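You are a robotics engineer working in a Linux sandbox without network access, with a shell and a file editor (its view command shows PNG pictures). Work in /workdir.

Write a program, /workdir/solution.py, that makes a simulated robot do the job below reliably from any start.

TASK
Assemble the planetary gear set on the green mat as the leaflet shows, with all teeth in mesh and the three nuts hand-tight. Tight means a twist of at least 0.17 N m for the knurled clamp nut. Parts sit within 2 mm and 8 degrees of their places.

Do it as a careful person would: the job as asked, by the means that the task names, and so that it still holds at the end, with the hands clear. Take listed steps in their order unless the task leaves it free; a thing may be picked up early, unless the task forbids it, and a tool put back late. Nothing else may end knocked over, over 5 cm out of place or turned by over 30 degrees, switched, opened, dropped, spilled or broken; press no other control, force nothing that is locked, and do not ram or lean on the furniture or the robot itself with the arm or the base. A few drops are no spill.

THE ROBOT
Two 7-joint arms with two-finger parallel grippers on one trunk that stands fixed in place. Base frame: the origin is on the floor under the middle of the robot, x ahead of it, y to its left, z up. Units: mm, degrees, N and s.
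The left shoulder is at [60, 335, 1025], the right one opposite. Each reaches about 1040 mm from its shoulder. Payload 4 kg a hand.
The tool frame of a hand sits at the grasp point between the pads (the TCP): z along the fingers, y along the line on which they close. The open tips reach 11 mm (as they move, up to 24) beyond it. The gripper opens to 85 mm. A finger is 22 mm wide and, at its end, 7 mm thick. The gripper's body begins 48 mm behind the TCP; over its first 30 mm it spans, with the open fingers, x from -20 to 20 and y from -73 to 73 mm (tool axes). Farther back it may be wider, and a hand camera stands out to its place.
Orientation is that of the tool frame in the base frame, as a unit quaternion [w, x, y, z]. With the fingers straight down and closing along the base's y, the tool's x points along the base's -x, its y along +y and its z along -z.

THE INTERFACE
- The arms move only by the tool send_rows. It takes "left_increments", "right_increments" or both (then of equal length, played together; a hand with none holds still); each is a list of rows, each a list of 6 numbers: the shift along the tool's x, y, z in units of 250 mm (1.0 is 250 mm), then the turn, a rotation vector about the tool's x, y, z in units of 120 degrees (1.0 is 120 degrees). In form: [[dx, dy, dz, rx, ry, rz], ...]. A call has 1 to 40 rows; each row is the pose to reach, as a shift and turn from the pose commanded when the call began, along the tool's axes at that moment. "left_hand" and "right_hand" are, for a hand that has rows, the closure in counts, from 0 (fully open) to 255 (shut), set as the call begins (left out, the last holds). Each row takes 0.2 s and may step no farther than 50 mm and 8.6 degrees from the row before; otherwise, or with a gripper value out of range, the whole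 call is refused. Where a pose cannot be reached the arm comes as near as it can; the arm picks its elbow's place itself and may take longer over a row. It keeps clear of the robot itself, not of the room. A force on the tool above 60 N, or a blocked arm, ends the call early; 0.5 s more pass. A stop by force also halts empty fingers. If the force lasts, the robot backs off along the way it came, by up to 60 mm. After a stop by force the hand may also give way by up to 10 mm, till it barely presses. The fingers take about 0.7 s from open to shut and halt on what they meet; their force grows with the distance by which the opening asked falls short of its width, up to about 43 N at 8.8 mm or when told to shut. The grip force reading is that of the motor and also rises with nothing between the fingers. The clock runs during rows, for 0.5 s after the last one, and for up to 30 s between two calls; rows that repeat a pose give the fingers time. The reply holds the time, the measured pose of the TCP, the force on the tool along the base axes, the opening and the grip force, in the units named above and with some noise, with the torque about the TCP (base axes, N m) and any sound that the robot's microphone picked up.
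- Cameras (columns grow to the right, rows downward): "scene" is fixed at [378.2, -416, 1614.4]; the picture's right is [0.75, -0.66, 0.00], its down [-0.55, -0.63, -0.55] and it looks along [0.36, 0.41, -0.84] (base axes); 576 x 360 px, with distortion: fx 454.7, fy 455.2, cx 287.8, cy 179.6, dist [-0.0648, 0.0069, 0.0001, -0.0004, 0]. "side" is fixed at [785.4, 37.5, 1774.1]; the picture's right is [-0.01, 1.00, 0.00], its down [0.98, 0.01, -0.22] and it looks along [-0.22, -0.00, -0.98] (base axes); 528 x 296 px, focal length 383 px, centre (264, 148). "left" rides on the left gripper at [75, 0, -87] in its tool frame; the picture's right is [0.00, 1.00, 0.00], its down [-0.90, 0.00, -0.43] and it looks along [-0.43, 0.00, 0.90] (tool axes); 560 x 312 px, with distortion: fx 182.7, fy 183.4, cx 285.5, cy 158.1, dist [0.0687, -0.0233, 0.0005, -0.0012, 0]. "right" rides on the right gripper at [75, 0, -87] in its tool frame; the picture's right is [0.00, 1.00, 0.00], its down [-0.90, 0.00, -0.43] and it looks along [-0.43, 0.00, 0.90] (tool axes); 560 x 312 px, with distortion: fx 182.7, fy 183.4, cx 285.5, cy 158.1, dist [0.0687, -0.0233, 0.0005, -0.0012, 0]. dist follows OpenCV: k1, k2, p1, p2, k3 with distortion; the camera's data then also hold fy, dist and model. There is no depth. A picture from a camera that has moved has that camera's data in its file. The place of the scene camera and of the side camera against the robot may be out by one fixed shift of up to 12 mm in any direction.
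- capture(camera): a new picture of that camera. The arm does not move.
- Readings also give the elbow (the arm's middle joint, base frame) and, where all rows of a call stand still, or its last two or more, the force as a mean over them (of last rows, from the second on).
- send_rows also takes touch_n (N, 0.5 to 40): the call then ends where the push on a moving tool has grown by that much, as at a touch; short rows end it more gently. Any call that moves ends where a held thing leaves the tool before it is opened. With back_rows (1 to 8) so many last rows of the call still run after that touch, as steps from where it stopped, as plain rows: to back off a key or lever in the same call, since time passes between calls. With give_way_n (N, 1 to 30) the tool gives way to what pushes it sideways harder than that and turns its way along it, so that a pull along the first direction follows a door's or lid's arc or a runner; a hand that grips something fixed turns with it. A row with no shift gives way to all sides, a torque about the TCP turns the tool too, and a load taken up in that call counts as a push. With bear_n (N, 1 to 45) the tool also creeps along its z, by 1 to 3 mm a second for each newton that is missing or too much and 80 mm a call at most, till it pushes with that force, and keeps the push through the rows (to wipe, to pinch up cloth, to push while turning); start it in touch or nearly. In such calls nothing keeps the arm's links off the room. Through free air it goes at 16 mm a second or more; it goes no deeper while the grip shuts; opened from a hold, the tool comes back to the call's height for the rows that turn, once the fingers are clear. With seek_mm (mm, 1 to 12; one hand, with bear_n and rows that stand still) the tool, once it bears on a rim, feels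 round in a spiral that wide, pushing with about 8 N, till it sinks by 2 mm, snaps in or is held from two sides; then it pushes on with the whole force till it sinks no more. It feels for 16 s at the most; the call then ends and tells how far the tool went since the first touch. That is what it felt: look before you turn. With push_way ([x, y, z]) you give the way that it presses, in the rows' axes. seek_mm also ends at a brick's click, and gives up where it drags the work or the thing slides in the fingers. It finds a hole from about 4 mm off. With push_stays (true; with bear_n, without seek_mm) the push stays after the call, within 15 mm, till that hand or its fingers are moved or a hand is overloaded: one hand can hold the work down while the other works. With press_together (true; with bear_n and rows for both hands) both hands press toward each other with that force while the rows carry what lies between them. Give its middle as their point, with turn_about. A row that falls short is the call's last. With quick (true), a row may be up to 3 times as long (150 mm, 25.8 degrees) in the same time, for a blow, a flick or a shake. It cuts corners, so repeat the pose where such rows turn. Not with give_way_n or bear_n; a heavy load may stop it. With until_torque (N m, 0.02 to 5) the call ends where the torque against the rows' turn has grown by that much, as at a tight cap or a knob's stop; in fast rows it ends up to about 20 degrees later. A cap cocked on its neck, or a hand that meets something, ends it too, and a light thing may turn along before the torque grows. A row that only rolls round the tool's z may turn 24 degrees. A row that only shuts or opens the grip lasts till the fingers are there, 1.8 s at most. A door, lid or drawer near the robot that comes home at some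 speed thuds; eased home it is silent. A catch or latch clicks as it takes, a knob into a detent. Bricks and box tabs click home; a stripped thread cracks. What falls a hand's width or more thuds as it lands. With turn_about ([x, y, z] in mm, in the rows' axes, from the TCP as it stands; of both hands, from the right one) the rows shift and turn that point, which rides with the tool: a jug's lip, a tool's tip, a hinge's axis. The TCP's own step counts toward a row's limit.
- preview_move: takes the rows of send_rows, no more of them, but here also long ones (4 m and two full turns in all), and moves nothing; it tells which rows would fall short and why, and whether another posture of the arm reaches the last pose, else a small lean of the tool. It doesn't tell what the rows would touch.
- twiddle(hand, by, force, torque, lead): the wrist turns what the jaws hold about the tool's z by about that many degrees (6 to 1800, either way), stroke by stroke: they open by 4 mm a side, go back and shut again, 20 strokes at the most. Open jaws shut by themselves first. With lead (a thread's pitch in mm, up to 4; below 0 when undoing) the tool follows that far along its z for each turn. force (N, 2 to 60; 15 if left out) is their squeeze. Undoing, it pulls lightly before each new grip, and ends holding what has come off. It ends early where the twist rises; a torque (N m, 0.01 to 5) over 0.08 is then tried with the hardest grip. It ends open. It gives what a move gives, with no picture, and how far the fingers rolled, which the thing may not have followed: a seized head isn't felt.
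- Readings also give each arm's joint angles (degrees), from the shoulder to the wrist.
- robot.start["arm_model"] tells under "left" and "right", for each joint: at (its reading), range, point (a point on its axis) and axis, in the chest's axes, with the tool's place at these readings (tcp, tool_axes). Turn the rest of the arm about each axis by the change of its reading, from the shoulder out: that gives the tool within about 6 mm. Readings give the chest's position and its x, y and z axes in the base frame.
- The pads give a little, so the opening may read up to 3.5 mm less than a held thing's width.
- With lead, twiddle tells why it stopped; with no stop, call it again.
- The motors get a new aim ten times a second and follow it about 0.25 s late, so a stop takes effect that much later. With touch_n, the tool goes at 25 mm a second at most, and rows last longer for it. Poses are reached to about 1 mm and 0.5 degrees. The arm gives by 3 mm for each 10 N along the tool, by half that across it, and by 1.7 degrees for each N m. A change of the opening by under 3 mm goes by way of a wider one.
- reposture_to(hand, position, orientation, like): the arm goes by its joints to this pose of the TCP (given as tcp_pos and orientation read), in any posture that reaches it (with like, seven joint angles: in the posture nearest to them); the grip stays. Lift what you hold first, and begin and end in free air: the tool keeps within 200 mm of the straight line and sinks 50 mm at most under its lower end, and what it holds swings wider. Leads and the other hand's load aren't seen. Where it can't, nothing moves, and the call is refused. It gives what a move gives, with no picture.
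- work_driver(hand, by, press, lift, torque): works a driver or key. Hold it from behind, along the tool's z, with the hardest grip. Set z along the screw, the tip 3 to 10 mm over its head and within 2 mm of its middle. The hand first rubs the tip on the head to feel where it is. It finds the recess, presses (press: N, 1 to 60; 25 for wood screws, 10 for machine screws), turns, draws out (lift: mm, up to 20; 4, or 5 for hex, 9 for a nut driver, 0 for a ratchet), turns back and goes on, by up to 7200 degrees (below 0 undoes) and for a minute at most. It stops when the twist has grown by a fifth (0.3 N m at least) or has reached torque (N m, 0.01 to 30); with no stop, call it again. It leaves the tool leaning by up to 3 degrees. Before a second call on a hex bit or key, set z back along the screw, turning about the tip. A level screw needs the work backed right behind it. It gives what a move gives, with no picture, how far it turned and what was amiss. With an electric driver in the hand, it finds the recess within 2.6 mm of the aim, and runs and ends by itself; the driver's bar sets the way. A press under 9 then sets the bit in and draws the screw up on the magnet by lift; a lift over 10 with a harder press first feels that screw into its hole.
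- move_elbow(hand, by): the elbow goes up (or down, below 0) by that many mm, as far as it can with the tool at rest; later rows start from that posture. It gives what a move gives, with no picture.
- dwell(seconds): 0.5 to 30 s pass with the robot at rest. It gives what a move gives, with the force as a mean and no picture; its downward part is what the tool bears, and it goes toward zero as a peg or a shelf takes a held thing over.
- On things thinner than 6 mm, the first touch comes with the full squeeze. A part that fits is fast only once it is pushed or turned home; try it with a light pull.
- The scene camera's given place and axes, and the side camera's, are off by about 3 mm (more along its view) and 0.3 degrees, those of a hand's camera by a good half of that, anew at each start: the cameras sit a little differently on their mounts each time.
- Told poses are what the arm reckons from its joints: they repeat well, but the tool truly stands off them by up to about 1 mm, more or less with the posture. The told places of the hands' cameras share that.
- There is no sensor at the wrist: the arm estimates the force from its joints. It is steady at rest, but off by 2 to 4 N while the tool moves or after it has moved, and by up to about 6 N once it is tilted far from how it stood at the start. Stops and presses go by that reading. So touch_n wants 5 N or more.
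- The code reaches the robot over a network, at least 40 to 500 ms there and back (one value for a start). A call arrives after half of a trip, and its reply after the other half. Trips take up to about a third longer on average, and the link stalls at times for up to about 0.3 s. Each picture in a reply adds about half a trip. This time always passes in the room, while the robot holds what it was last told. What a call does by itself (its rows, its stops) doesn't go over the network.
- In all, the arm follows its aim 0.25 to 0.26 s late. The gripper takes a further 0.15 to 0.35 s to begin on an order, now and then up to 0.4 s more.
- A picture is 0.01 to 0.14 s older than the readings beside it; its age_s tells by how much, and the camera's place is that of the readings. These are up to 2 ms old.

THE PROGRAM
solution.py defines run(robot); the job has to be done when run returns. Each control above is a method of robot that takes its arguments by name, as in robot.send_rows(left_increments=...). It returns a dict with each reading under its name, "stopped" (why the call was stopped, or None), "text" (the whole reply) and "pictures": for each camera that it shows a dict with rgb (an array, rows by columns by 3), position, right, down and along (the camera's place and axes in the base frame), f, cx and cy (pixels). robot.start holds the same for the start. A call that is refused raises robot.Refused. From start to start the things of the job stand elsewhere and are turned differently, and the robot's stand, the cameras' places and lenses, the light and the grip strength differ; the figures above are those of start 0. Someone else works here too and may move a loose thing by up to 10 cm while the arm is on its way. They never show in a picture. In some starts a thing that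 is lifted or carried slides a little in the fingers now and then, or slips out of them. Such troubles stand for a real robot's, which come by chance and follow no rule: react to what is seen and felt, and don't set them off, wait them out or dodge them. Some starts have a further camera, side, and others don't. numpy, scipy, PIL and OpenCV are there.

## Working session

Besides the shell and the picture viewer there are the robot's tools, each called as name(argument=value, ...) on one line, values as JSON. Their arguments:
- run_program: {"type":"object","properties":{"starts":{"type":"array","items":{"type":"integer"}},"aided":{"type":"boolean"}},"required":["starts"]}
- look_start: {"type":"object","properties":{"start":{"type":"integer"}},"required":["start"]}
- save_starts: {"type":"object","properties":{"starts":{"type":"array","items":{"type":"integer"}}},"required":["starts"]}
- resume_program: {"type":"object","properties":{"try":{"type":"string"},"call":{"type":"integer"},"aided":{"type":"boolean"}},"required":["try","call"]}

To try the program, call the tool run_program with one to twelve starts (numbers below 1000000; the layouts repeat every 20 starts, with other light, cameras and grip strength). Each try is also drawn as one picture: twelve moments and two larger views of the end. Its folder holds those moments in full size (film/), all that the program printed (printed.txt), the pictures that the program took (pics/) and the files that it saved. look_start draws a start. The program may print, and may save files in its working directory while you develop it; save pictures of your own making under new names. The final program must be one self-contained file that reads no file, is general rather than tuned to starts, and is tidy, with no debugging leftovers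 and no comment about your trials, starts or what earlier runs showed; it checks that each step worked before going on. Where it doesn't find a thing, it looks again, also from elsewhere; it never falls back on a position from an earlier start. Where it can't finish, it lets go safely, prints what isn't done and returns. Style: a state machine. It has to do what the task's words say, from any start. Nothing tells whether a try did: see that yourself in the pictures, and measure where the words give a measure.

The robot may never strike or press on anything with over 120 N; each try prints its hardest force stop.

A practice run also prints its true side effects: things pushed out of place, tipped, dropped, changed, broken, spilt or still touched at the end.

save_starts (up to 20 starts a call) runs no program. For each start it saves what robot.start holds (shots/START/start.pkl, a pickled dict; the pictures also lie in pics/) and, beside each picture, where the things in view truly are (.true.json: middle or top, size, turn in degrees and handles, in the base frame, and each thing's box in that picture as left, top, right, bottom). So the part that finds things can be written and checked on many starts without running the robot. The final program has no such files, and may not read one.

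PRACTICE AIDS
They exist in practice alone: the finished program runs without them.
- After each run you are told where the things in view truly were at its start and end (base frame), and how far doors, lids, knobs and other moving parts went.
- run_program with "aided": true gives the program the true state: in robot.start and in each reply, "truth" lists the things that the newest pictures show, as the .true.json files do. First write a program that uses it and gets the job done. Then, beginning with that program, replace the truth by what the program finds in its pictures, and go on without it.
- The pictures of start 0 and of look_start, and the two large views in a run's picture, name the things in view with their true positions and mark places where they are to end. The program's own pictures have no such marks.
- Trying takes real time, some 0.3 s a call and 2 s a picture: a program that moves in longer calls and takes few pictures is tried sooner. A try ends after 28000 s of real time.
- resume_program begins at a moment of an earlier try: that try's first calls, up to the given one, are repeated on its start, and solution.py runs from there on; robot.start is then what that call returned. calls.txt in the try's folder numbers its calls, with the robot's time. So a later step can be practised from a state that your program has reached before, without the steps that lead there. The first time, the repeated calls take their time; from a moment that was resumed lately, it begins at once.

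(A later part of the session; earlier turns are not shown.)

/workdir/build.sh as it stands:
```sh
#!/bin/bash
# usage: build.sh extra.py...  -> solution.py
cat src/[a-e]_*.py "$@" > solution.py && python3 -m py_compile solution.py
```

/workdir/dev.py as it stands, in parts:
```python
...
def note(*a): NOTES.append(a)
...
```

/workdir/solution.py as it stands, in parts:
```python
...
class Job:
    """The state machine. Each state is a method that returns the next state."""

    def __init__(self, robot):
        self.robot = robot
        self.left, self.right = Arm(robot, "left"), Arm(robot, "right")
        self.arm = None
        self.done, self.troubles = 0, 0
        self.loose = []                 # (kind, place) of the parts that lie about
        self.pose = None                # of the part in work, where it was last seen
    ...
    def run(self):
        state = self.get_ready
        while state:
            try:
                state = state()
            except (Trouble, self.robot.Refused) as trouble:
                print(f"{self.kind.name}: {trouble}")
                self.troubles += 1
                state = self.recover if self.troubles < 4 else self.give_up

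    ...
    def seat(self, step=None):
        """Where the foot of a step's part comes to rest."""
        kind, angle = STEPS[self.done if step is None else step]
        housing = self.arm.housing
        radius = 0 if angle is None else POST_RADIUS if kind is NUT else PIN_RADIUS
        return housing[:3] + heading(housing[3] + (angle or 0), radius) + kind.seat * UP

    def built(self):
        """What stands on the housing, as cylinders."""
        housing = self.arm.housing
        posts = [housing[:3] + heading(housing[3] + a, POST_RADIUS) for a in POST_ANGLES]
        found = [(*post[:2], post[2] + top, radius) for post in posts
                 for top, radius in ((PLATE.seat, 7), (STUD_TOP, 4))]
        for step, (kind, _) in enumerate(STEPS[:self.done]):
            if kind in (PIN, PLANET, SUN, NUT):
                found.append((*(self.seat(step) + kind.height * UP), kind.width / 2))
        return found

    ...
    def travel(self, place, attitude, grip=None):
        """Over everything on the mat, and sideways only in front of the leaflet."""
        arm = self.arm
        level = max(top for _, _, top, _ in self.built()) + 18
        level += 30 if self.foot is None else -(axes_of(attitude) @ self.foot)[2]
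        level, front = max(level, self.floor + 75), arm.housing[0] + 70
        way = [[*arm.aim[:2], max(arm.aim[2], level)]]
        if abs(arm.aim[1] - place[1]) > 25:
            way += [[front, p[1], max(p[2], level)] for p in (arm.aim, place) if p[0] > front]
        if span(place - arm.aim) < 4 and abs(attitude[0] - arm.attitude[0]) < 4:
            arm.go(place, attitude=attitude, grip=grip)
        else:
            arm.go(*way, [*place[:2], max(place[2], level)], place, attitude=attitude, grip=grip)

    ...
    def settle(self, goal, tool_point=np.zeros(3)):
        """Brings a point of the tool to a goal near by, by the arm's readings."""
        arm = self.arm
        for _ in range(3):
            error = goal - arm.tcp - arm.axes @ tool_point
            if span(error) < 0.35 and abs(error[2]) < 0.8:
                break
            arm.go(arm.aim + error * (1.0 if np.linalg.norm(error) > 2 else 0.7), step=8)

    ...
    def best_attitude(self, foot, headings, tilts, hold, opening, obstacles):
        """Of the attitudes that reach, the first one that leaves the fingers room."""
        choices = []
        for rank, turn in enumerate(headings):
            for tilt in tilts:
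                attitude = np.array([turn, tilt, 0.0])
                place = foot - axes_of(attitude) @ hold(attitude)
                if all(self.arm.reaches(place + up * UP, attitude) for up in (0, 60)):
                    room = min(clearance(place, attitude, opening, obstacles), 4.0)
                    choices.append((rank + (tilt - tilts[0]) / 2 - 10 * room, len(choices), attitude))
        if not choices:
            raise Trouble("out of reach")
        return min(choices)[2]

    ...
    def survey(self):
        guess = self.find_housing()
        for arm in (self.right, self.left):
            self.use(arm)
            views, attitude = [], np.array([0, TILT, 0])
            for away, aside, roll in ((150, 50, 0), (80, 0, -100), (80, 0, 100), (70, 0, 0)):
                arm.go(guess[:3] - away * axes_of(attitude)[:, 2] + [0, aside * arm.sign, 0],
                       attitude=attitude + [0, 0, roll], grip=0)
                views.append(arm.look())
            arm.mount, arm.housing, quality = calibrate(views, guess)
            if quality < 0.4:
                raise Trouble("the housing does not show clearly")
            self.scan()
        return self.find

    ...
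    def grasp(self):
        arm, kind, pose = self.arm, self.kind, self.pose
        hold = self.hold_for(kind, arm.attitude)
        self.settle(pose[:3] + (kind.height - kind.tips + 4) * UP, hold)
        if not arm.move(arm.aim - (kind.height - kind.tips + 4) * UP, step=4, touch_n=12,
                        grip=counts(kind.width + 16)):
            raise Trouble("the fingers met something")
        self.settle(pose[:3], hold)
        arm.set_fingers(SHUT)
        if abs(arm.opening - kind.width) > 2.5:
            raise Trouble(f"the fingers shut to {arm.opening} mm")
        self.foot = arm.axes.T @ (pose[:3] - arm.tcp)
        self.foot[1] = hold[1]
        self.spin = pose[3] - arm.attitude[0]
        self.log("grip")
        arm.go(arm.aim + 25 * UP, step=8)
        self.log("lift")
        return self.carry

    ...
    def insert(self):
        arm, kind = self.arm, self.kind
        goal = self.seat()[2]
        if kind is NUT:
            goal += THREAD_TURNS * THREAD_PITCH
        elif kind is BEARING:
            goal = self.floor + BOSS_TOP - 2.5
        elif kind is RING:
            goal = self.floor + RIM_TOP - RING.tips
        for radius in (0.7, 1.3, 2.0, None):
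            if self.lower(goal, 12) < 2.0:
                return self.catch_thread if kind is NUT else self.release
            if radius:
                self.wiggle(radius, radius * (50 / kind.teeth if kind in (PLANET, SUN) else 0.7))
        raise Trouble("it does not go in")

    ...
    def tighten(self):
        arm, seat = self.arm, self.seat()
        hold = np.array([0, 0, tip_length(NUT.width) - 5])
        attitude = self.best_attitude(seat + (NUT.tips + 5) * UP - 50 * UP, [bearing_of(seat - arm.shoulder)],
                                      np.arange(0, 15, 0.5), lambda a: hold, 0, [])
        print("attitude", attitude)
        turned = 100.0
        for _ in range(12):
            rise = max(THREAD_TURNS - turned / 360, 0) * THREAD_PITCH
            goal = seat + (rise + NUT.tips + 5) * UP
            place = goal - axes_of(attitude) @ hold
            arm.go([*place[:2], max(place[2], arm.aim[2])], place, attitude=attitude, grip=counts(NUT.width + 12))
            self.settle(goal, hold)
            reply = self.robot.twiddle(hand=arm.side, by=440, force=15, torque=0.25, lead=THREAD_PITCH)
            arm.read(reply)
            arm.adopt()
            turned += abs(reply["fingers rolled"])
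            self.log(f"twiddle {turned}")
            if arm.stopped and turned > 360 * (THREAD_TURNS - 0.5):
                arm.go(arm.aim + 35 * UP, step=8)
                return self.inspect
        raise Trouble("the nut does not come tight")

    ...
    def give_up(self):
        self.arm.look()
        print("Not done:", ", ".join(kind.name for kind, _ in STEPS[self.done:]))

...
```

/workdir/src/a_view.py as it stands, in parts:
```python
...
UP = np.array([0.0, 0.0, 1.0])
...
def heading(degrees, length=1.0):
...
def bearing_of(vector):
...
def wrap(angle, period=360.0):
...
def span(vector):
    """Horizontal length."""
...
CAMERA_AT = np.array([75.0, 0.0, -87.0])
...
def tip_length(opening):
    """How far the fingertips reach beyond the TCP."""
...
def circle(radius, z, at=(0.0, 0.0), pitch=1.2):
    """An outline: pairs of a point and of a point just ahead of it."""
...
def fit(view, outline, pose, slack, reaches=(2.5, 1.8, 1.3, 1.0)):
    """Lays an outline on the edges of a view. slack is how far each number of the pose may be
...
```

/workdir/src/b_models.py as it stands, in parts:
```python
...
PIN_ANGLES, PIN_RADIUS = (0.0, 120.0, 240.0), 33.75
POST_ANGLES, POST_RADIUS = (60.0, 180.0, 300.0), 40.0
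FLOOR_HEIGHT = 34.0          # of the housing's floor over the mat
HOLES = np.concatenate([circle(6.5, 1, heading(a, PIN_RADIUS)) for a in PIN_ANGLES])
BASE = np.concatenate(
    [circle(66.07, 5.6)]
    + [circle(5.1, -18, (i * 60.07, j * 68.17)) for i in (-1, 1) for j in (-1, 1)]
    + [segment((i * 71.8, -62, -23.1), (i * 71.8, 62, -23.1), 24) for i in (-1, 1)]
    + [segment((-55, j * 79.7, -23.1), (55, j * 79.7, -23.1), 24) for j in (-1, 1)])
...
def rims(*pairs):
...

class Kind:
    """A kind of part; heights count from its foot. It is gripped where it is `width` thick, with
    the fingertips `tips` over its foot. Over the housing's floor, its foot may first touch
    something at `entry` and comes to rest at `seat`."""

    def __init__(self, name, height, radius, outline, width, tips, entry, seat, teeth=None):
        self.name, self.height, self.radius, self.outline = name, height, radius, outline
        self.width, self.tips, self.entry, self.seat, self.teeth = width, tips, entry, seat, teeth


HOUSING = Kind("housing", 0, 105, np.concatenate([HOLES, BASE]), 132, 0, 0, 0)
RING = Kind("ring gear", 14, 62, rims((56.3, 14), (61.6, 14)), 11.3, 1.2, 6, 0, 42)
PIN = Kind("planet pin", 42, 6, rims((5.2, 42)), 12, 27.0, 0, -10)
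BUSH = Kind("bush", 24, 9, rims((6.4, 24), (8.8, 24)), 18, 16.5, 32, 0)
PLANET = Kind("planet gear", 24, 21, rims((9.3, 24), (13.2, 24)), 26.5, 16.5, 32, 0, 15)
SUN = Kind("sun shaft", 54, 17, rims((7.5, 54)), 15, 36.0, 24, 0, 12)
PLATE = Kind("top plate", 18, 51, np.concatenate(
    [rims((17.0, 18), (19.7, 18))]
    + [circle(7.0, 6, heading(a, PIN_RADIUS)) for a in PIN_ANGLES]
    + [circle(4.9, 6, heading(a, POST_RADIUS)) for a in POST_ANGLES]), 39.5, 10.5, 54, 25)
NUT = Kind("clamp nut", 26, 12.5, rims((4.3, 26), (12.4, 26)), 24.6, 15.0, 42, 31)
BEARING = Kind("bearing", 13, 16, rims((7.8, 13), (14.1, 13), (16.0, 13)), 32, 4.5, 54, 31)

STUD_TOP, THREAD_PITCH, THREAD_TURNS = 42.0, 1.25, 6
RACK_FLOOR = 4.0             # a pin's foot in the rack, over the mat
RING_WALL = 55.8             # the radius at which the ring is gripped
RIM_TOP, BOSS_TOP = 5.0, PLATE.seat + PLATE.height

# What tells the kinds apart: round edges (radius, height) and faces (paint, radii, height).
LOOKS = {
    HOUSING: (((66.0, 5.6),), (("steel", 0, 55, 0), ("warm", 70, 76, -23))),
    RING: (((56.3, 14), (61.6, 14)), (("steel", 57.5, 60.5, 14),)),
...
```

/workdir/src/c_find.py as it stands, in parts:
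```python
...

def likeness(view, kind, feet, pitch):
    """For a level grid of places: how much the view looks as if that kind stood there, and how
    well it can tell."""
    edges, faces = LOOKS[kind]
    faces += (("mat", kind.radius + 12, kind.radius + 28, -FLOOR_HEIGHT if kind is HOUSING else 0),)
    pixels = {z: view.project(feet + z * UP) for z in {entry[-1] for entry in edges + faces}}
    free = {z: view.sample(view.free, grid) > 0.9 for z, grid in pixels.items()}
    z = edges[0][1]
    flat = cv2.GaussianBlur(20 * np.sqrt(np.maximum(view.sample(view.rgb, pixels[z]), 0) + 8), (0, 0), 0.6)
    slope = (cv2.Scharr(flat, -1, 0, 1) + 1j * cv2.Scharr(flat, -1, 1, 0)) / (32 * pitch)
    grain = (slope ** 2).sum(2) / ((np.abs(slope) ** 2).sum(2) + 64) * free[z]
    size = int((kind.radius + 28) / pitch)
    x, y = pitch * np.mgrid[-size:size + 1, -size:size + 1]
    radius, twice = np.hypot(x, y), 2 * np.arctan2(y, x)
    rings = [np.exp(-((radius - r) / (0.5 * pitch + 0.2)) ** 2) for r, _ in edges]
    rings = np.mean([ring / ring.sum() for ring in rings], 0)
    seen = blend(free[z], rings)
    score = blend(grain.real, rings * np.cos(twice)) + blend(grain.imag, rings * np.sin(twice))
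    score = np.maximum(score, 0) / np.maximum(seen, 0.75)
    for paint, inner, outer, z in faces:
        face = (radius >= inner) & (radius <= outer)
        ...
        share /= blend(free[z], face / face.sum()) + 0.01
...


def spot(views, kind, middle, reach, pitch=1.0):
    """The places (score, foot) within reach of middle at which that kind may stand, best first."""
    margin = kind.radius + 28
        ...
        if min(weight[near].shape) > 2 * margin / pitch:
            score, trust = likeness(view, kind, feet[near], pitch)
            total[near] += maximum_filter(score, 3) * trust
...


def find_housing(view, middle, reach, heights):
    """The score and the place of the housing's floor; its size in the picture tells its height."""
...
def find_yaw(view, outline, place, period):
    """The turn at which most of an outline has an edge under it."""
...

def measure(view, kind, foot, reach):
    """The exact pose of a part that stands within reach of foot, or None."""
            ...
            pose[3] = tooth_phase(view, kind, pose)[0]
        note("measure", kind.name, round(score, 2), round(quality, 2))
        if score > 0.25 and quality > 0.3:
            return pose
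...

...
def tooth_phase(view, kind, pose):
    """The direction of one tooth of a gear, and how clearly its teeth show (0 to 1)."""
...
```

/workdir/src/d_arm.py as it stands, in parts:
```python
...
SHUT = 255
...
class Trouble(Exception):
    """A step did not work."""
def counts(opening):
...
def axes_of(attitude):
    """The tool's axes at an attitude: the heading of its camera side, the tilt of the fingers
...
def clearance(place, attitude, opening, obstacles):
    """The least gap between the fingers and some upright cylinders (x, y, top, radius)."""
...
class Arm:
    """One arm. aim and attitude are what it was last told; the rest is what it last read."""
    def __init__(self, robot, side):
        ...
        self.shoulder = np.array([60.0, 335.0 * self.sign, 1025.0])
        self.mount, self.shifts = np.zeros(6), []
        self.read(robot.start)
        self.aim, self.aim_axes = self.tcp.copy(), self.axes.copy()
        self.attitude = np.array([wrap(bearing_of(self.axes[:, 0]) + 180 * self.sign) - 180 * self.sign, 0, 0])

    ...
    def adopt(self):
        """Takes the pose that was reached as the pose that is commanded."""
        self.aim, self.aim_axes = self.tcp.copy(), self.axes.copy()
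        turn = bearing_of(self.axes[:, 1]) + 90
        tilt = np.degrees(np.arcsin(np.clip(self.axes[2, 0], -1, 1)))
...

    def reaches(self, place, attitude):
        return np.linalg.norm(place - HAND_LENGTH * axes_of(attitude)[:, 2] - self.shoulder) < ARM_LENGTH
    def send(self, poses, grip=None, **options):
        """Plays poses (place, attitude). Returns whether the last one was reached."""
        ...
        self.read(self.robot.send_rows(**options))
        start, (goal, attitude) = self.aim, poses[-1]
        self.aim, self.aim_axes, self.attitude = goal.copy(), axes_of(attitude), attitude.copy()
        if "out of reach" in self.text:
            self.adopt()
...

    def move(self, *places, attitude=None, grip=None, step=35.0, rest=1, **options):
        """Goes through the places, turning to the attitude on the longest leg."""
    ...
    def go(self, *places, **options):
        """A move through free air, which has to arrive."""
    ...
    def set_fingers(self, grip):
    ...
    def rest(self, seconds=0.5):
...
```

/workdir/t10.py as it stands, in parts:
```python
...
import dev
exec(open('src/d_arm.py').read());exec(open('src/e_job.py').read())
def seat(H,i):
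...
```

```bash
cd /workdir && python3 - <<'E'
import re
s=open('src/b_models.py').read()
a=s.index('class Kind:');b=s.index('STUD_TOP, THREAD_PITCH')
s=s[:a]+'''class Kind:
    """A kind of part; heights count from its foot. It is gripped where it is `width` thick, with
    the fingertips `tips` over its foot. Over the housing's floor, its foot may first touch
    something at `entry`, is past all that could catch it at `past`, and rests at `seat`."""

    def __init__(self, name, height, radius, outline, width=0, tips=0, heights=(0, 0, 0), teeth=None):
        self.name, self.height, self.radius, self.outline = name, height, radius, outline
        self.width, self.tips, self.teeth = width, tips, teeth
        self.entry, self.past, self.seat = heights


HOUSING = Kind("housing", 0, 105, np.concatenate([HOLES, BASE]))
RING = Kind("ring gear", 14, 62, rims((56.3, 14), (61.6, 14)), 11.3, 1.2, (6, 8, 0), 42)
PIN = Kind("planet pin", 42, 6, rims((5.2, 42)), 12, 27, (0, -3.5, -10))
BUSH = Kind("bush", 24, 9, rims((6.4, 24), (8.8, 24)), 18, 16.5, (32, 9, 0))
PLANET = Kind("planet gear", 24, 21, rims((9.3, 24), (13.2, 24)), 26.5, 16.5, (32, 9, 0), 15)
SUN = Kind("sun shaft", 54, 17, rims((7.5, 54)), 15, 36, (24, 9, 0), 12)
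PLATE = Kind("top plate", 18, 51, np.concatenate(
    [rims((17.0, 18), (19.7, 18))]
    + [circle(7.0, 6, heading(a, PIN_RADIUS)) for a in PIN_ANGLES]
    + [circle(4.9, 6, heading(a, POST_RADIUS)) for a in POST_ANGLES]), 39.5, 10.5, (54, 29.5, 25))
NUT = Kind("clamp nut", 26, 12.5, rims((4.3, 26), (12.4, 26)), 24.6, 15, (42, 45, 31))
BEARING = Kind("bearing", 13, 16, rims((7.8, 13), (14.1, 13), (16.0, 13)), 32, 4.5, (54, 48, 31))
PARTS = (RING, PIN, BUSH, PLANET, SUN, PLATE, NUT, BEARING)

'''+s[b:]
s=s.replace('''# What tells the kinds apart: round edges (radius, height) and faces (paint, radii, height).
''','''# What tells the kinds apart: round edges (radius, height) and faces (paint, radii, height).
# The last edge and the first face still show once the part is in its place.
''')
open('src/b_models.py','w').write(s)

s=open('src/c_find.py').read()
s=s.replace('def likeness(view, kind, feet, pitch):','def likeness(view, kind, feet, pitch, placed):')
s=s.replace('''    faces += (("mat", kind.radius + 12, kind.radius + 28, -FLOOR_HEIGHT if kind is HOUSING else 0),)
''','''    if placed:
        edges, faces = edges[-1:], faces[:1]
    else:
        faces += (("mat", kind.radius + 12, kind.radius + 28, -FLOOR_HEIGHT if kind is HOUSING else 0),)
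''')
s=s.replace('def spot(views, kind, middle, reach, pitch=1.0):','def spot(views, kind, middle, reach, pitch=1.0, placed=False):')
s=s.replace('likeness(view, kind, feet[near], pitch)','likeness(view, kind, feet[near], pitch, placed)')
s=s.replace('''        note("measure", kind.name, round(score, 2), round(quality, 2))
''','')
s=s.replace('''def measure(view''','''def take_stock(views, middle, reach, housing):
    """The loose parts (kind, foot, score) round a place on the mat. Where two kinds claim the same
    spot, the likelier one has it."""
    claims, parts = [], []
    for kind in PARTS:
        large = kind.radius > 50
        claims += [(score + large, kind, foot, score)
                   for score, foot in spot(views, kind, middle + RACK_FLOOR * (kind is PIN) * UP, reach)[:8]
                   if score > (0.45 if large else 0.2) and span(foot - housing) > 85]
    for _, kind, foot, score in sorted(claims, key=lambda claim: -claim[0]):
        if all(span(foot - place) > 0.8 * (kind.radius + other.radius) for other, place, _ in parts):
            parts.append((kind, foot, score))
    return parts


def measure(view''')
open('src/c_find.py','w').write(s)

s=open('src/d_arm.py').read()
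s=s.replace('''        self.mount, self.shifts = np.zeros(6), []
''','''        self.mount, self.shifts = np.zeros(6), []
        self.housing = None             # its pose, in the frame of this arm's readings
        self.loose = []                 # the parts on this arm's half of the mat
''')
a=s.index('        start, (goal, attitude) = self.aim, poses[-1]');b=s.index('    def move(self')
s=s[:a]+'''        goal, attitude = poses[-1]
        self.aim, self.aim_axes, self.attitude = goal.copy(), axes_of(attitude), attitude.copy()
        if self.stopped or "out of reach" in self.text:
            self.adopt()
            return False
        return True

'''+s[b:]
open('src/d_arm.py','w').write(s)
E
cat > src/e_job.py <<'E'


# ---------------------------------------------------------------- the job

STEPS = ([(RING, None)] + [(kind, a) for kind in (PIN, BUSH, PLANET) for a in PIN_ANGLES]
         + [(SUN, None), (PLATE, None)] + [(NUT, a) for a in POST_ANGLES] + [(BEARING, None)])
TILT = 22.0                  # at this tilt of the fingers the hand's camera looks almost straight down
HEADINGS = np.array([0, 15, -15, 30, -30, 45, -45, 60, -60, 75, -75, 90, -90])
BENCH = np.array([680.0, 0.0, 750.0])       # where the search for the work begins
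PATIENCE = 5                 # troubles in one step before the job is given up

# The tries at a fit: how far and which way the part is shifted, and by how many notches it is turned.
SHIFTS = ([(0, 0)] + [(1.5, a) for a in (180, 0, 240, 60, 120, 300)]
          + [(3.0, a) for a in (180, 0, 225, 45, 135, 315, 90, 270)])
NOTCHES = (0, 1, -1, 2, -2, 3)
NOTCH = {PLANET: 4.0, SUN: 5.0, PLATE: 0.7}


class Job:
    """The state machine. Each state is a method that returns the next state."""

    def __init__(self, robot):
        self.robot = robot
        self.left, self.right = Arm(robot, "left"), Arm(robot, "right")
        self.arm = None
        self.done, self.troubles, self.tries = 0, 0, 0
        self.retry = self.survey        # the state that follows a recovery
        self.pose = None                # of the part in work, where it was last seen
        self.foot, self.spin = None, 0  # of the held part: in the tool frame, and against the heading
        self.taken_at = self.fitted_at = None       # the hand's attitudes
        self.ring_gap = 0.0             # the direction of a gap between the ring's teeth
        self.turned = 0.0               # how far the nut in work is screwed on

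    def run(self):
        state = self.get_ready
        while state:
            try:
                state = state()
            except (Trouble, self.robot.Refused) as trouble:
                print(f"{self.kind.name}: {trouble}")
                self.troubles += 1
                if state == self.give_up:
                    return
                state = self.recover if self.troubles <= PATIENCE else self.give_up

    # ---- what follows from the step in hand

    @property
    def kind(self):
        return STEPS[min(self.done, len(STEPS) - 1)][0]

    @property
    def floor(self):
        return self.arm.housing[2]

    @property
    def loose(self):
        return self.left.loose + self.right.loose

    def seat(self, step=None):
        """Where the foot of a step's part comes to rest."""
        kind, angle = STEPS[self.done if step is None else step]
        housing = self.arm.housing
        radius = 0 if angle is None else POST_RADIUS if kind is NUT else PIN_RADIUS
        return housing[:3] + heading(housing[3] + (angle or 0), radius) + kind.seat * UP

    def built(self):
        """What stands on the housing, as cylinders."""
        housing = self.arm.housing
        posts = [housing[:3] + heading(housing[3] + a, POST_RADIUS) for a in POST_ANGLES]
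        found = [(*post[:2], post[2] + top, radius) for post in posts
                 for top, radius in ((PLATE.seat, 7), (STUD_TOP, 4))]
        for step, (kind, _) in enumerate(STEPS[:self.done]):
            if kind in (PIN, PLANET, SUN, NUT):
                found.append((*(self.seat(step) + kind.height * UP), kind.width / 2))
        return found

    def held_at(self):
        return self.arm.tcp + self.arm.axes @ self.foot

    def hold(self, attitude):
        """The foot of the part in the tool frame, as it is to be gripped."""
        kind = self.kind
        if kind is RING:
            return np.array([0, RING_WALL, tip_length(kind.width) + kind.tips])
        crossing = np.array([-4.0 if kind is PLATE else -7.0, 0, tip_length(kind.width)])
        return crossing - axes_of(attitude).T @ UP * kind.tips

    # ---- ways of moving

    def travel(self, place, attitude, grip=None):
        """Over everything on the mat, and sideways only in front of the leaflet."""
        arm = self.arm
        level = max(top for _, _, top, _ in self.built()) + 18
        level += 30 if self.foot is None else self.kind.radius / 4 - (axes_of(attitude) @ self.foot)[2]
        level, front = max(level, self.floor + 75), arm.housing[0] + 70
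        way = [[*arm.aim[:2], max(arm.aim[2], level)]]
        if abs(arm.aim[1] - place[1]) > 25:
            way += [[front, p[1], max(p[2], level)] for p in (arm.aim, place) if p[0] > front]
        arm.go(*way, [*place[:2], max(place[2], level)], place, attitude=attitude, grip=grip)

    def park(self):
        arm = self.arm
        place = np.array([480.0, 400.0 * arm.sign, 960.0])
        if arm.housing is None:
            arm.go([*arm.aim[:2], max(arm.aim[2], place[2])], place, attitude=(0, 0, 0), grip=0)
        else:
            self.travel(place, (0, 0, 0), grip=0)

    def use(self, arm):
        if self.arm not in (None, arm):
            self.park()
        self.arm = arm

    def settle(self, goal, tool_point):
        """Brings a point of the tool to a goal near by, by the arm's readings."""
        arm = self.arm
        for _ in range(3):
            error = goal - arm.tcp - arm.axes @ tool_point
            if span(error) < 0.35 and abs(error[2]) < 0.8:
                break
            arm.go(arm.aim + error * (1.0 if np.linalg.norm(error) > 2 else 0.7), step=8)

    def best_attitude(self, foot, headings, tilts, hold, opening=0, obstacles=()):
        """Of the attitudes that reach, the first one that leaves the fingers room."""
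        choices = []
        for rank, turn in enumerate(headings):
            for tilt in tilts:
                attitude = np.array([turn, tilt, 0.0])
                place = foot - axes_of(attitude) @ hold(attitude)
                if all(self.arm.reaches(place + up * UP, attitude) for up in (0, 60)):
                    room = min(clearance(place, attitude, opening, obstacles), 4.0)
                    choices.append((rank + (tilt - tilts[0]) / 2 - 10 * room, len(choices), attitude))
        if not choices:
            raise Trouble("out of reach")
        return min(choices)[2]

    def upright(self, point, tool_point):
        """The attitude with the least tilt at which a point of the tool reaches a place."""
        return self.best_attitude(point, [bearing_of(point - self.arm.shoulder)], np.arange(0, 20, 0.5),
                                  lambda attitude: tool_point)

    def try_fit(self, goal, attitude, tries):
        """Lowers the held part gently toward goal. Each further try begins a little to one side and,
        with a gear, a little turned. Returns the height that the foot came down to."""
        arm, kind = self.arm, self.kind
        start = np.array([*goal[:2], self.held_at()[2]])
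        if tries:
            shift, way = SHIFTS[tries]
            guided = kind is SUN or self.floor < start[2] < self.floor + kind.entry - 11
            start += heading(attitude[0] + way, shift * (0.4 if guided else 1)) + 3 * UP
            arm.go([*arm.aim[:2], arm.tcp[2] + 3], step=3)
            arm.adopt()
            attitude = attitude + [NOTCH.get(kind, 0) * NOTCHES[tries % len(NOTCHES)], 0, 0]
            arm.go(start - axes_of(attitude) @ self.foot, attitude=attitude, step=3)
        self.settle(start, self.foot)
        arm.move(arm.aim - (self.held_at()[2] - goal[2] + 4) * UP, step=1.5, touch_n=11)
        self.check_grip()
        return self.held_at()[2]

    def check_grip(self):
        if abs(self.arm.opening - self.kind.width) > 2.8:
            raise Trouble(f"the fingers are {self.arm.opening} mm apart")

    def let_go(self, room=7):
        arm, self.foot = self.arm, None
        arm.move([*arm.aim[:2], arm.tcp[2]], grip=counts(self.kind.width + room), rest=5)
        arm.go(arm.aim + 30 * UP, step=8)

    def scan(self):
        """Lists the parts on the working arm's half of the mat; after a trouble, from other places."""
        arm, views = self.arm, []
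        middle = arm.housing[:3] + [10, 40 + 200 * arm.sign, -FLOOR_HEIGHT]
        attitude, shift = (0, 25, 0), heading(140 * self.troubles, 25 * (self.troubles > 0))
        for ahead, aside in ((-50, -85), (-185, -85), (-185, 105), (-60, 105), (45, 105), (45, -85)):
            eye = middle + shift + [ahead, aside * arm.sign, 230]
            self.travel(eye - axes_of(attitude) @ CAMERA_AT, attitude, grip=0)
            views.append(arm.look())
        arm.loose = take_stock(views, middle, (250, 220), arm.housing[:3])

    def overview(self):
        """The rough pose of the housing."""
        arm, attitude = self.arm, (0, 25, 0)
        for aside in (0, -200, 200):
            middle = BENCH + [0, aside, 0]
            arm.go(middle + 320 * UP - axes_of(attitude) @ CAMERA_AT, attitude=attitude, grip=0)
            view = arm.look()
            score, place = find_housing(view, middle, (200, 250), 50)
            if score > 0.3:
                place = find_housing(view, place, 15, 10)[1]
                return np.r_[place, find_yaw(view, HOUSING.outline, place, 360)]
        raise Trouble("the housing is not in sight")

    # ---- states

    def get_ready(self):
        for self.arm in (self.left, self.right):
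            self.park()
        return self.survey

    def survey(self):
        """Each arm measures the housing and its own camera from four views, and scans its half."""
        self.use(self.right)
        guess = self.overview()
        for arm in (self.right, self.left):
            self.use(arm)
            views, attitude = [], np.array([0, TILT, 0])
            for away, aside, roll in ((150, 50, 0), (80, 0, -100), (80, 0, 100), (70, 0, 0)):
                arm.go(guess[:3] - (away + 8 * self.troubles) * axes_of(attitude)[:, 2] + [0, aside * arm.sign, 0],
                       attitude=attitude + [0, 0, roll], grip=0)
                views.append(arm.look())
            mount, guess, quality = calibrate(views, guess)
            if quality < 0.35:
                raise Trouble("the housing does not show clearly")
            arm.mount, arm.housing = mount, guess
            self.scan()
        self.troubles = 0
        return self.choose

    def search(self):
        """Scans anew: this half of the mat, and the other one if the part does not show here."""
        for arm in (self.arm, self.left if self.arm is self.right else self.right):
            self.use(arm)
            self.scan()
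            if any(kind is self.kind and score > 0.45 for kind, _, score in arm.loose):
                break
        return self.choose

    def choose(self):
        self.retry = self.search
        found = [(score, foot) for kind, foot, score in self.loose if kind is self.kind]
        if not found:
            raise Trouble("none is in sight")
        foot = max(found, key=lambda part: part[0])[1]
        on_left = foot[1] > self.left.housing[1] + 40
        self.use(self.left if on_left or self.kind in (RING, NUT) else self.right)
        self.pose = np.r_[foot[:2], self.floor - FLOOR_HEIGHT + RACK_FLOOR * (self.kind is PIN), 0]
        return self.approach

    def approach(self):
        """Hovers over the part, with the fingers clear of its neighbours, and measures it there."""
        arm, kind = self.arm, self.kind
        others = [(*foot[:2], foot[2] + other.height + 4, other.radius)
                  for other, foot, score in self.loose if score > 0.3 and span(foot - self.pose[:3]) > 15]
        others.append((*arm.housing[:2], self.floor + RING.height, 67))
        for _ in range(2):
            first = {RING: 30, PLATE: wrap(self.pose[3] - arm.housing[3], 120) / 2}.get(kind, 0)
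            attitude = self.best_attitude(self.pose[:3], first + HEADINGS,
                                          [0] if kind is RING else np.arange(TILT, 46, 3),
                                          self.hold, kind.width + 18, others)
            place = self.pose[:3] - axes_of(attitude) @ self.hold(attitude)
            self.travel(place + (kind.height - kind.tips + 10) * UP, attitude, counts(kind.width + 22))
            self.pose, before = measure(arm.look(), kind, self.pose[:3], 8), self.pose
            if self.pose is None:
                raise Trouble("it is no longer where it was seen")
            if kind is not PLATE or abs(wrap(self.pose[3] - before[3], 120)) < 20:
                break
        return self.grasp

    def grasp(self):
        arm, kind, foot = self.arm, self.kind, self.pose[:3]
        hold, over = self.hold(arm.attitude), (kind.height - kind.tips + 4) * UP
        self.settle(foot + over, hold)
        if not arm.move(arm.aim - over, step=4, touch_n=12, grip=counts(kind.width + 16)):
            raise Trouble("the fingers met something")
        self.settle(foot, hold)
        arm.set_fingers(SHUT)
        self.check_grip()
        self.foot = arm.axes.T @ (foot - arm.tcp)
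        self.foot[1] = hold[1]
        self.spin, self.taken_at = self.pose[3] - arm.attitude[0], arm.attitude.copy()
        arm.go(arm.aim + 25 * UP, step=8)
        return self.carry

    def carry(self):
        """Brings the part over its place, turned so that its teeth or holes will fit."""
        arm, kind, seat = self.arm, self.kind, self.seat()
        angle, yaw = STEPS[self.done][1] or 0, arm.housing[3]
        if kind is RING:
            headings = [yaw + 30]
        elif kind is NUT:
            headings = [bearing_of(seat - arm.shoulder) + 50]
        elif kind in NOTCH:
            period = 360 / (kind.teeth or 3)
            wanted = yaw + {PLANET: angle + 2.8 * self.ring_gap, SUN: -3.5 * self.ring_gap, PLATE: 0}[kind]
            headings = sorted(wrap(wanted - self.spin, period) + period * np.arange(-3, 4), key=abs)
            headings = [turn for turn in headings if abs(turn) < 80]
        else:
            headings = HEADINGS[:9]
        self.fitted_at = self.best_attitude(seat, headings, [arm.attitude[1]], lambda attitude: self.foot,
                                            kind.width + 7, [] if kind is NUT else self.built())
        hover = np.array([*seat[:2], self.floor + kind.entry + 7])
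        self.travel(hover + 6 * UP - axes_of(self.fitted_at) @ self.foot, self.fitted_at)
        self.check_grip()
        self.settle(hover, self.foot)
        self.tries = 0
        return self.insert

    def insert(self):
        kind, goal = self.kind, self.seat()
        if self.tries == len(SHIFTS):
            raise Trouble("it does not go in")
        goal[2] = self.floor + {NUT: NUT.seat + THREAD_TURNS * THREAD_PITCH, BEARING: BOSS_TOP,
                                RING: RIM_TOP}.get(kind, kind.seat)
        height = self.try_fit(goal, self.fitted_at, self.tries)
        self.tries += 1
        if height > self.floor + kind.past:
            return self.insert
        return self.catch_thread if kind is NUT else self.release

    def catch_thread(self):
        """Gives the nut its first turn, and pulls lightly to feel that the thread has taken."""
        arm, self.turned = self.arm, 100.0
        foot, attitude = arm.aim + arm.aim_axes @ self.foot, arm.attitude.copy()
        foot[2] = self.held_at()[2] - 1
        turns = [attitude - [turn, 0, 0] for turn in np.linspace(0, self.turned, 15)[1:]]
        arm.send([(foot - axes_of(turned) @ self.foot, turned) for turned in turns])
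        before = self.held_at()[2]
        arm.go(arm.aim + 5 * UP, step=1)
        if self.held_at()[2] > before + 2.5:
            return self.insert
        arm.go(arm.aim - 4 * UP, step=1)
        return self.release

    def release(self):
        self.retry = {RING: self.press, BEARING: self.press, NUT: self.tighten}.get(self.kind, self.inspect)
        for arm in (self.left, self.right):
            arm.loose = [part for part in arm.loose if span(part[1] - self.pose[:3]) > 15]
        self.let_go(12 if self.kind is NUT else 7)
        return self.retry

    def tighten(self):
        """Runs the nut down, centring the hand anew after each turn or so, and then snugs it."""
        arm, seat = self.arm, self.seat()
        hold = np.array([0, 0, tip_length(NUT.width) - 20])
        attitude = self.upright(seat - 15 * UP, hold)
        stops = 0
        for _ in range(14):
            rise = max(THREAD_TURNS - self.turned / 360, 0) * THREAD_PITCH
            goal = seat + (rise + NUT.tips + 20) * UP
            goal[:2] += 15 * axes_of(attitude)[:2, 2] * -1
            place = goal - axes_of(attitude) @ hold
            arm.go([*place[:2], max(place[2], arm.aim[2])], place, attitude=attitude, grip=counts(NUT.width + 12))
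            self.settle(goal, hold)
            if stops:
                arm.set_fingers(SHUT)
                self.check_grip()
                tight = not arm.move(attitude=attitude - [0, 0, -45], until_torque=0.3, rest=0)
                arm.set_fingers(counts(NUT.width + 12))
                if tight or stops > 1:
                    arm.go(arm.aim + 30 * UP, step=8)
                    return self.inspect
            reply = self.robot.twiddle(hand=arm.side, by=440, force=15, torque=0.25, lead=THREAD_PITCH)
            arm.read(reply)
            arm.adopt()
            self.turned += abs(reply["fingers rolled"])
            stops += bool(arm.stopped) and self.turned > 360 * (THREAD_TURNS - 0.5)
        raise Trouble("the nut does not come tight")

    def push(self, point, opening):
        """The fingertips feel whether a part's top is down at that point, and rub it in if not."""
        arm, tips = self.arm, np.array([0, 0, tip_length(opening)])
        attitude = self.upright(point, tips)
        self.travel(point + 22 * UP - axes_of(attitude) @ tips, attitude, counts(opening))
        self.settle(point + 15 * UP, tips)
        arm.move(arm.aim - 21 * UP, step=1.5, touch_n=12)
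        down = (arm.tcp + arm.axes @ tips - point)[2] < 1.2 + 0.15 * attitude[1]
        if not down:
            arm.send([(arm.aim - 4 * UP + heading(turn, 1.2 * (turn < 360)), attitude) for turn in range(0, 420, 30)])
        arm.go(arm.aim + 30 * UP, step=8)
        arm.adopt()
        return down

    def press(self):
        """Pushes the ring or the bearing home, since the fingers can't follow it into its pocket."""
        self.use(self.left)
        top, yaw = self.seat() + self.kind.height * UP, self.arm.housing[3]
        spots = [(top + heading(yaw + a, 58.5), 0) for a in PIN_ANGLES] if self.kind is RING else [(top, 20)]
        for _ in range(4):
            if all([self.push(*where) for where in spots]):
                return self.inspect
        raise Trouble("it does not go home")

    def inspect(self):
        """The part has to show in its place from two sides. The ring's teeth are read on the way."""
        arm, kind, seat, seen = self.arm, self.kind, self.seat(), 0
        for ahead, aside, tilt in ((-30, 0, TILT), (-90, 0, 35), (-50, 50, 30), (-50, -50, 30), (10, 0, TILT)):
            attitude = (0, tilt, 0)
            arm.go([*arm.aim[:2], self.floor + 100], arm.housing[:3] + [ahead, aside, 100], attitude=attitude, grip=0)
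            view = arm.look()
            if tilt == TILT and kind in (RING, BUSH, PLANET):
                pose = fit(view, RING.outline, np.r_[arm.housing[:3], 0], (2, 2, 0, 0))[0]
                tooth = tooth_phase(view, RING, pose)[0] - arm.housing[3]
                self.ring_gap = wrap(tooth + 180 / RING.teeth, 360 / RING.teeth)
            seen += any(score > 0.35 for score, _ in spot([view], kind, seat, 2.5, 0.5, placed=True))
            if seen == 2:
                self.done, self.troubles = self.done + 1, 0
                return self.choose if self.done < len(STEPS) else self.finish
        self.retry = self.give_up
        raise Trouble("it does not show in its place")

    def recover(self):
        """Frees the hand, and puts back what it still holds."""
        arm, kind = self.arm, self.kind
        arm.rest()
        arm.adopt()
        if self.foot is None or abs(arm.opening - kind.width) > 2.8:
            self.foot = None
            arm.set_fingers(counts(max(kind.width + 7, arm.opening)))
            arm.go(arm.aim + 30 * UP, step=8)
        else:
            arm.go(arm.aim + 30 * UP, step=4)
            arm.adopt()
            self.travel(self.pose[:3] + 20 * UP - axes_of(self.taken_at) @ self.foot, self.taken_at)
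            any(self.try_fit(self.pose[:3], self.taken_at, tries) < self.pose[2] + 6 or kind is not PIN
                for tries in range(len(SHIFTS)))
            self.let_go()
        arm.adopt()
        return self.retry

    def give_up(self):
        print("Not done:", ", ".join(kind.name for kind, _ in STEPS[self.done:]))
        if self.foot is not None:
            self.arm.move(self.arm.aim - 120 * UP, step=4, touch_n=10)
            self.let_go()
        self.park()

    def finish(self):
        self.park()
        print("The gear set is assembled.")
E
cat > aid.py <<'E'


import pickle, sys
np.set_printoptions(precision=1,suppress=True,linewidth=200)
class Spy:
    def __init__(s,r): s.r=r; s.start=r.start; s.n=0; s.truth=r.start.get('truth'); s.Refused=r.Refused; s.last={}
    def __getattr__(s,k):
        def f(**a):
            x=getattr(s.r,k)(**a); s.n+=1; s.truth=x.get('truth') or s.truth; s.k=k
            if k!='capture': s.last=x
            for l in x['text'].split('\n'):
                if 'heard' in l or (l.startswith('stopped') and 'as much as was asked' not in l): print(s.n,'   >>',l[:200])
            return x
        return f
NAMES={RING:'toothed ring gear',PIN:'planet pin',BUSH:'bronze planet bush',PLANET:'planet gear',SUN:'sun gear shaft',PLATE:'carrier top plate',NUT:'knurled clamp nut',BEARING:'sun shaft bearing'}
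VIEWS=[];JOB=[]
def stack():
    f=sys._getframe(2);o=[]
    while f and f.f_code.co_name!='run':
        if f.f_code.co_name not in('send','move','go','<genexpr>','<listcomp>'): o.append(f.f_code.co_name)
        f=f.f_back
    return o[::-1]
_look=Arm.look
def look(A):
    v=_look(A);j=JOB[0];d={k:x for k,x in v.__dict__.items() if k in('focal','centre','dist','opening','tool','tcp','eye','axes')}
    d.update(png=cv2.imencode('.png',v.rgb.astype(np.uint8))[1],tag=stack()[-1],kind=j.kind.name,done=j.done,truth=j.robot.truth,side=A.side,H=A.housing,mount=A.mount,foot=j.foot,n=j.robot.n,pose=j.pose,spin=j.spin,attitude=A.attitude)
    VIEWS.append(d);return v
Arm.look=look
_read=Arm.read
def read(A,r):
    _read(A,r)
    if not JOB or A.housing is None: return
    s=JOB[0];st=stack()
    if s.done>=len(STEPS) or 'scan' in st: return
    ts=[t for t in s.robot.truth or [] if t['name']==NAMES[s.kind]]
    near=s.held_at() if s.foot is not None else s.seat() if st[0] in('inspect','press','tighten','release') else A.tcp
    t=min(ts,key=lambda t:np.linalg.norm(np.array(t['centre'])-s.kind.height/2*UP-near)) if ts else None;o=''
    if t:
        f=np.array(t['centre'])-s.kind.height/2*UP
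        o='true %s tilt %s yaw %s'%(f-s.seat(),t['tilt'],t['yaw'])
        if s.foot is not None: o+=' t-e %s'%(f-s.held_at())
    print(s.robot.n,'t%.0f'%r['time_s'],s.done,A.side[0],'/'.join(st),('held %s'%(s.held_at()-s.seat())) if s.foot is not None else 'tcp %s'%(A.tcp-s.seat()),'F',A.force,'Tz %.2f'%A.torque[2],'w',A.opening,'att',A.attitude[:2].round(),o,'STOP' if A.stopped else '',r.get('fingers rolled',''))
Arm.read=read
_stock=take_stock
def take_stock(*a):
    p=_stock(*a);T=JOB[0].robot.truth or []
    print('STOCK',[(k.name,int(f[0]),int(f[1]),round(s,2),'' if not T or any(t['name']==NAMES[k] and span(np.array(t['centre'])-f)<6 for t in T) else 'FALSE') for k,f,s in p]);return p
_spot=spot
def spot(*a,**k):
    r=_spot(*a,**k)
    if len(a)>4 and a[4]==0.5: print('   spot',a[1].name,k,[(round(s,2),f-a[2]) for s,f in r[:1]])
    return r
_cal=calibrate
def calibrate(*a):
    r=_cal(*a);print('CAL',np.round(r[0],2).tolist(),r[1],round(r[2],2));return r
def run(robot):
    j=Job(Spy(robot));JOB.append(j)
    try: j.run()
    finally: pickle.dump(VIEWS,open('views.pkl','wb'));print('END',j.done,'\n'*600)
E
./build.sh aid.py && echo ok
```

```text
ok
```

```bash
cd /workdir && python3 - <<'E'
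s=open('src/d_arm.py').read()
a=s.index('        turn = bearing_of(self.axes[:, 1]) + 90');b=s.index('    def reaches')
s=s[:a]+'''        (turn, _, roll), fingers = self.attitude, self.axes[:, 2]
        if span(fingers) > 0.05:
            turn += wrap(bearing_of(fingers) - turn, 180)
        tilt = np.degrees(np.arcsin(fingers @ heading(turn)))
        roll += wrap(bearing_of(axes_of((turn, tilt, 0)).T @ self.axes[:, 0]) - roll)
        self.attitude = np.array([turn, tilt, roll])

'''+s[b:]
open('src/d_arm.py','w').write(s)
s=open('src/e_job.py').read()
a=s.index('        arm, seat = self.arm, self.seat()\n        hold = np.array([0, 0, tip_length(NUT.width) - 20])');b=s.index('            reply = self.robot.twiddle')
s=s[:a]+'''        arm, stops, wide = self.arm, 0, counts(NUT.width + 12)
        hold, low = np.array([0, 0, tip_length(NUT.width) - 5]), self.seat() + (NUT.tips + 5) * UP
        attitude = self.upright(low - 50 * UP, hold)
        arm.go(low + 28 * UP - axes_of(attitude) @ hold, attitude=attitude + [0, 2, 0], grip=wide)
        for _ in range(14):
            goal = low + max(THREAD_TURNS - self.turned / 360, 0) * THREAD_PITCH * UP
            arm.go(goal - axes_of(attitude) @ hold, attitude=attitude, grip=wide, step=8)
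            self.settle(goal, hold)
            if stops:
                arm.set_fingers(SHUT)
                self.check_grip()
                tight = not arm.move(attitude=attitude + [0, 0, 45], until_torque=0.3, rest=0)
                arm.set_fingers(wide)
                if tight or stops > 1:
                    arm.go(arm.aim + 25 * UP, attitude=attitude + [0, 2, 0], step=8)
                    return self.inspect
'''+s[b:]
open('src/e_job.py','w').write(s)
E
./build.sh aid.py
```

```text
(no output)
```

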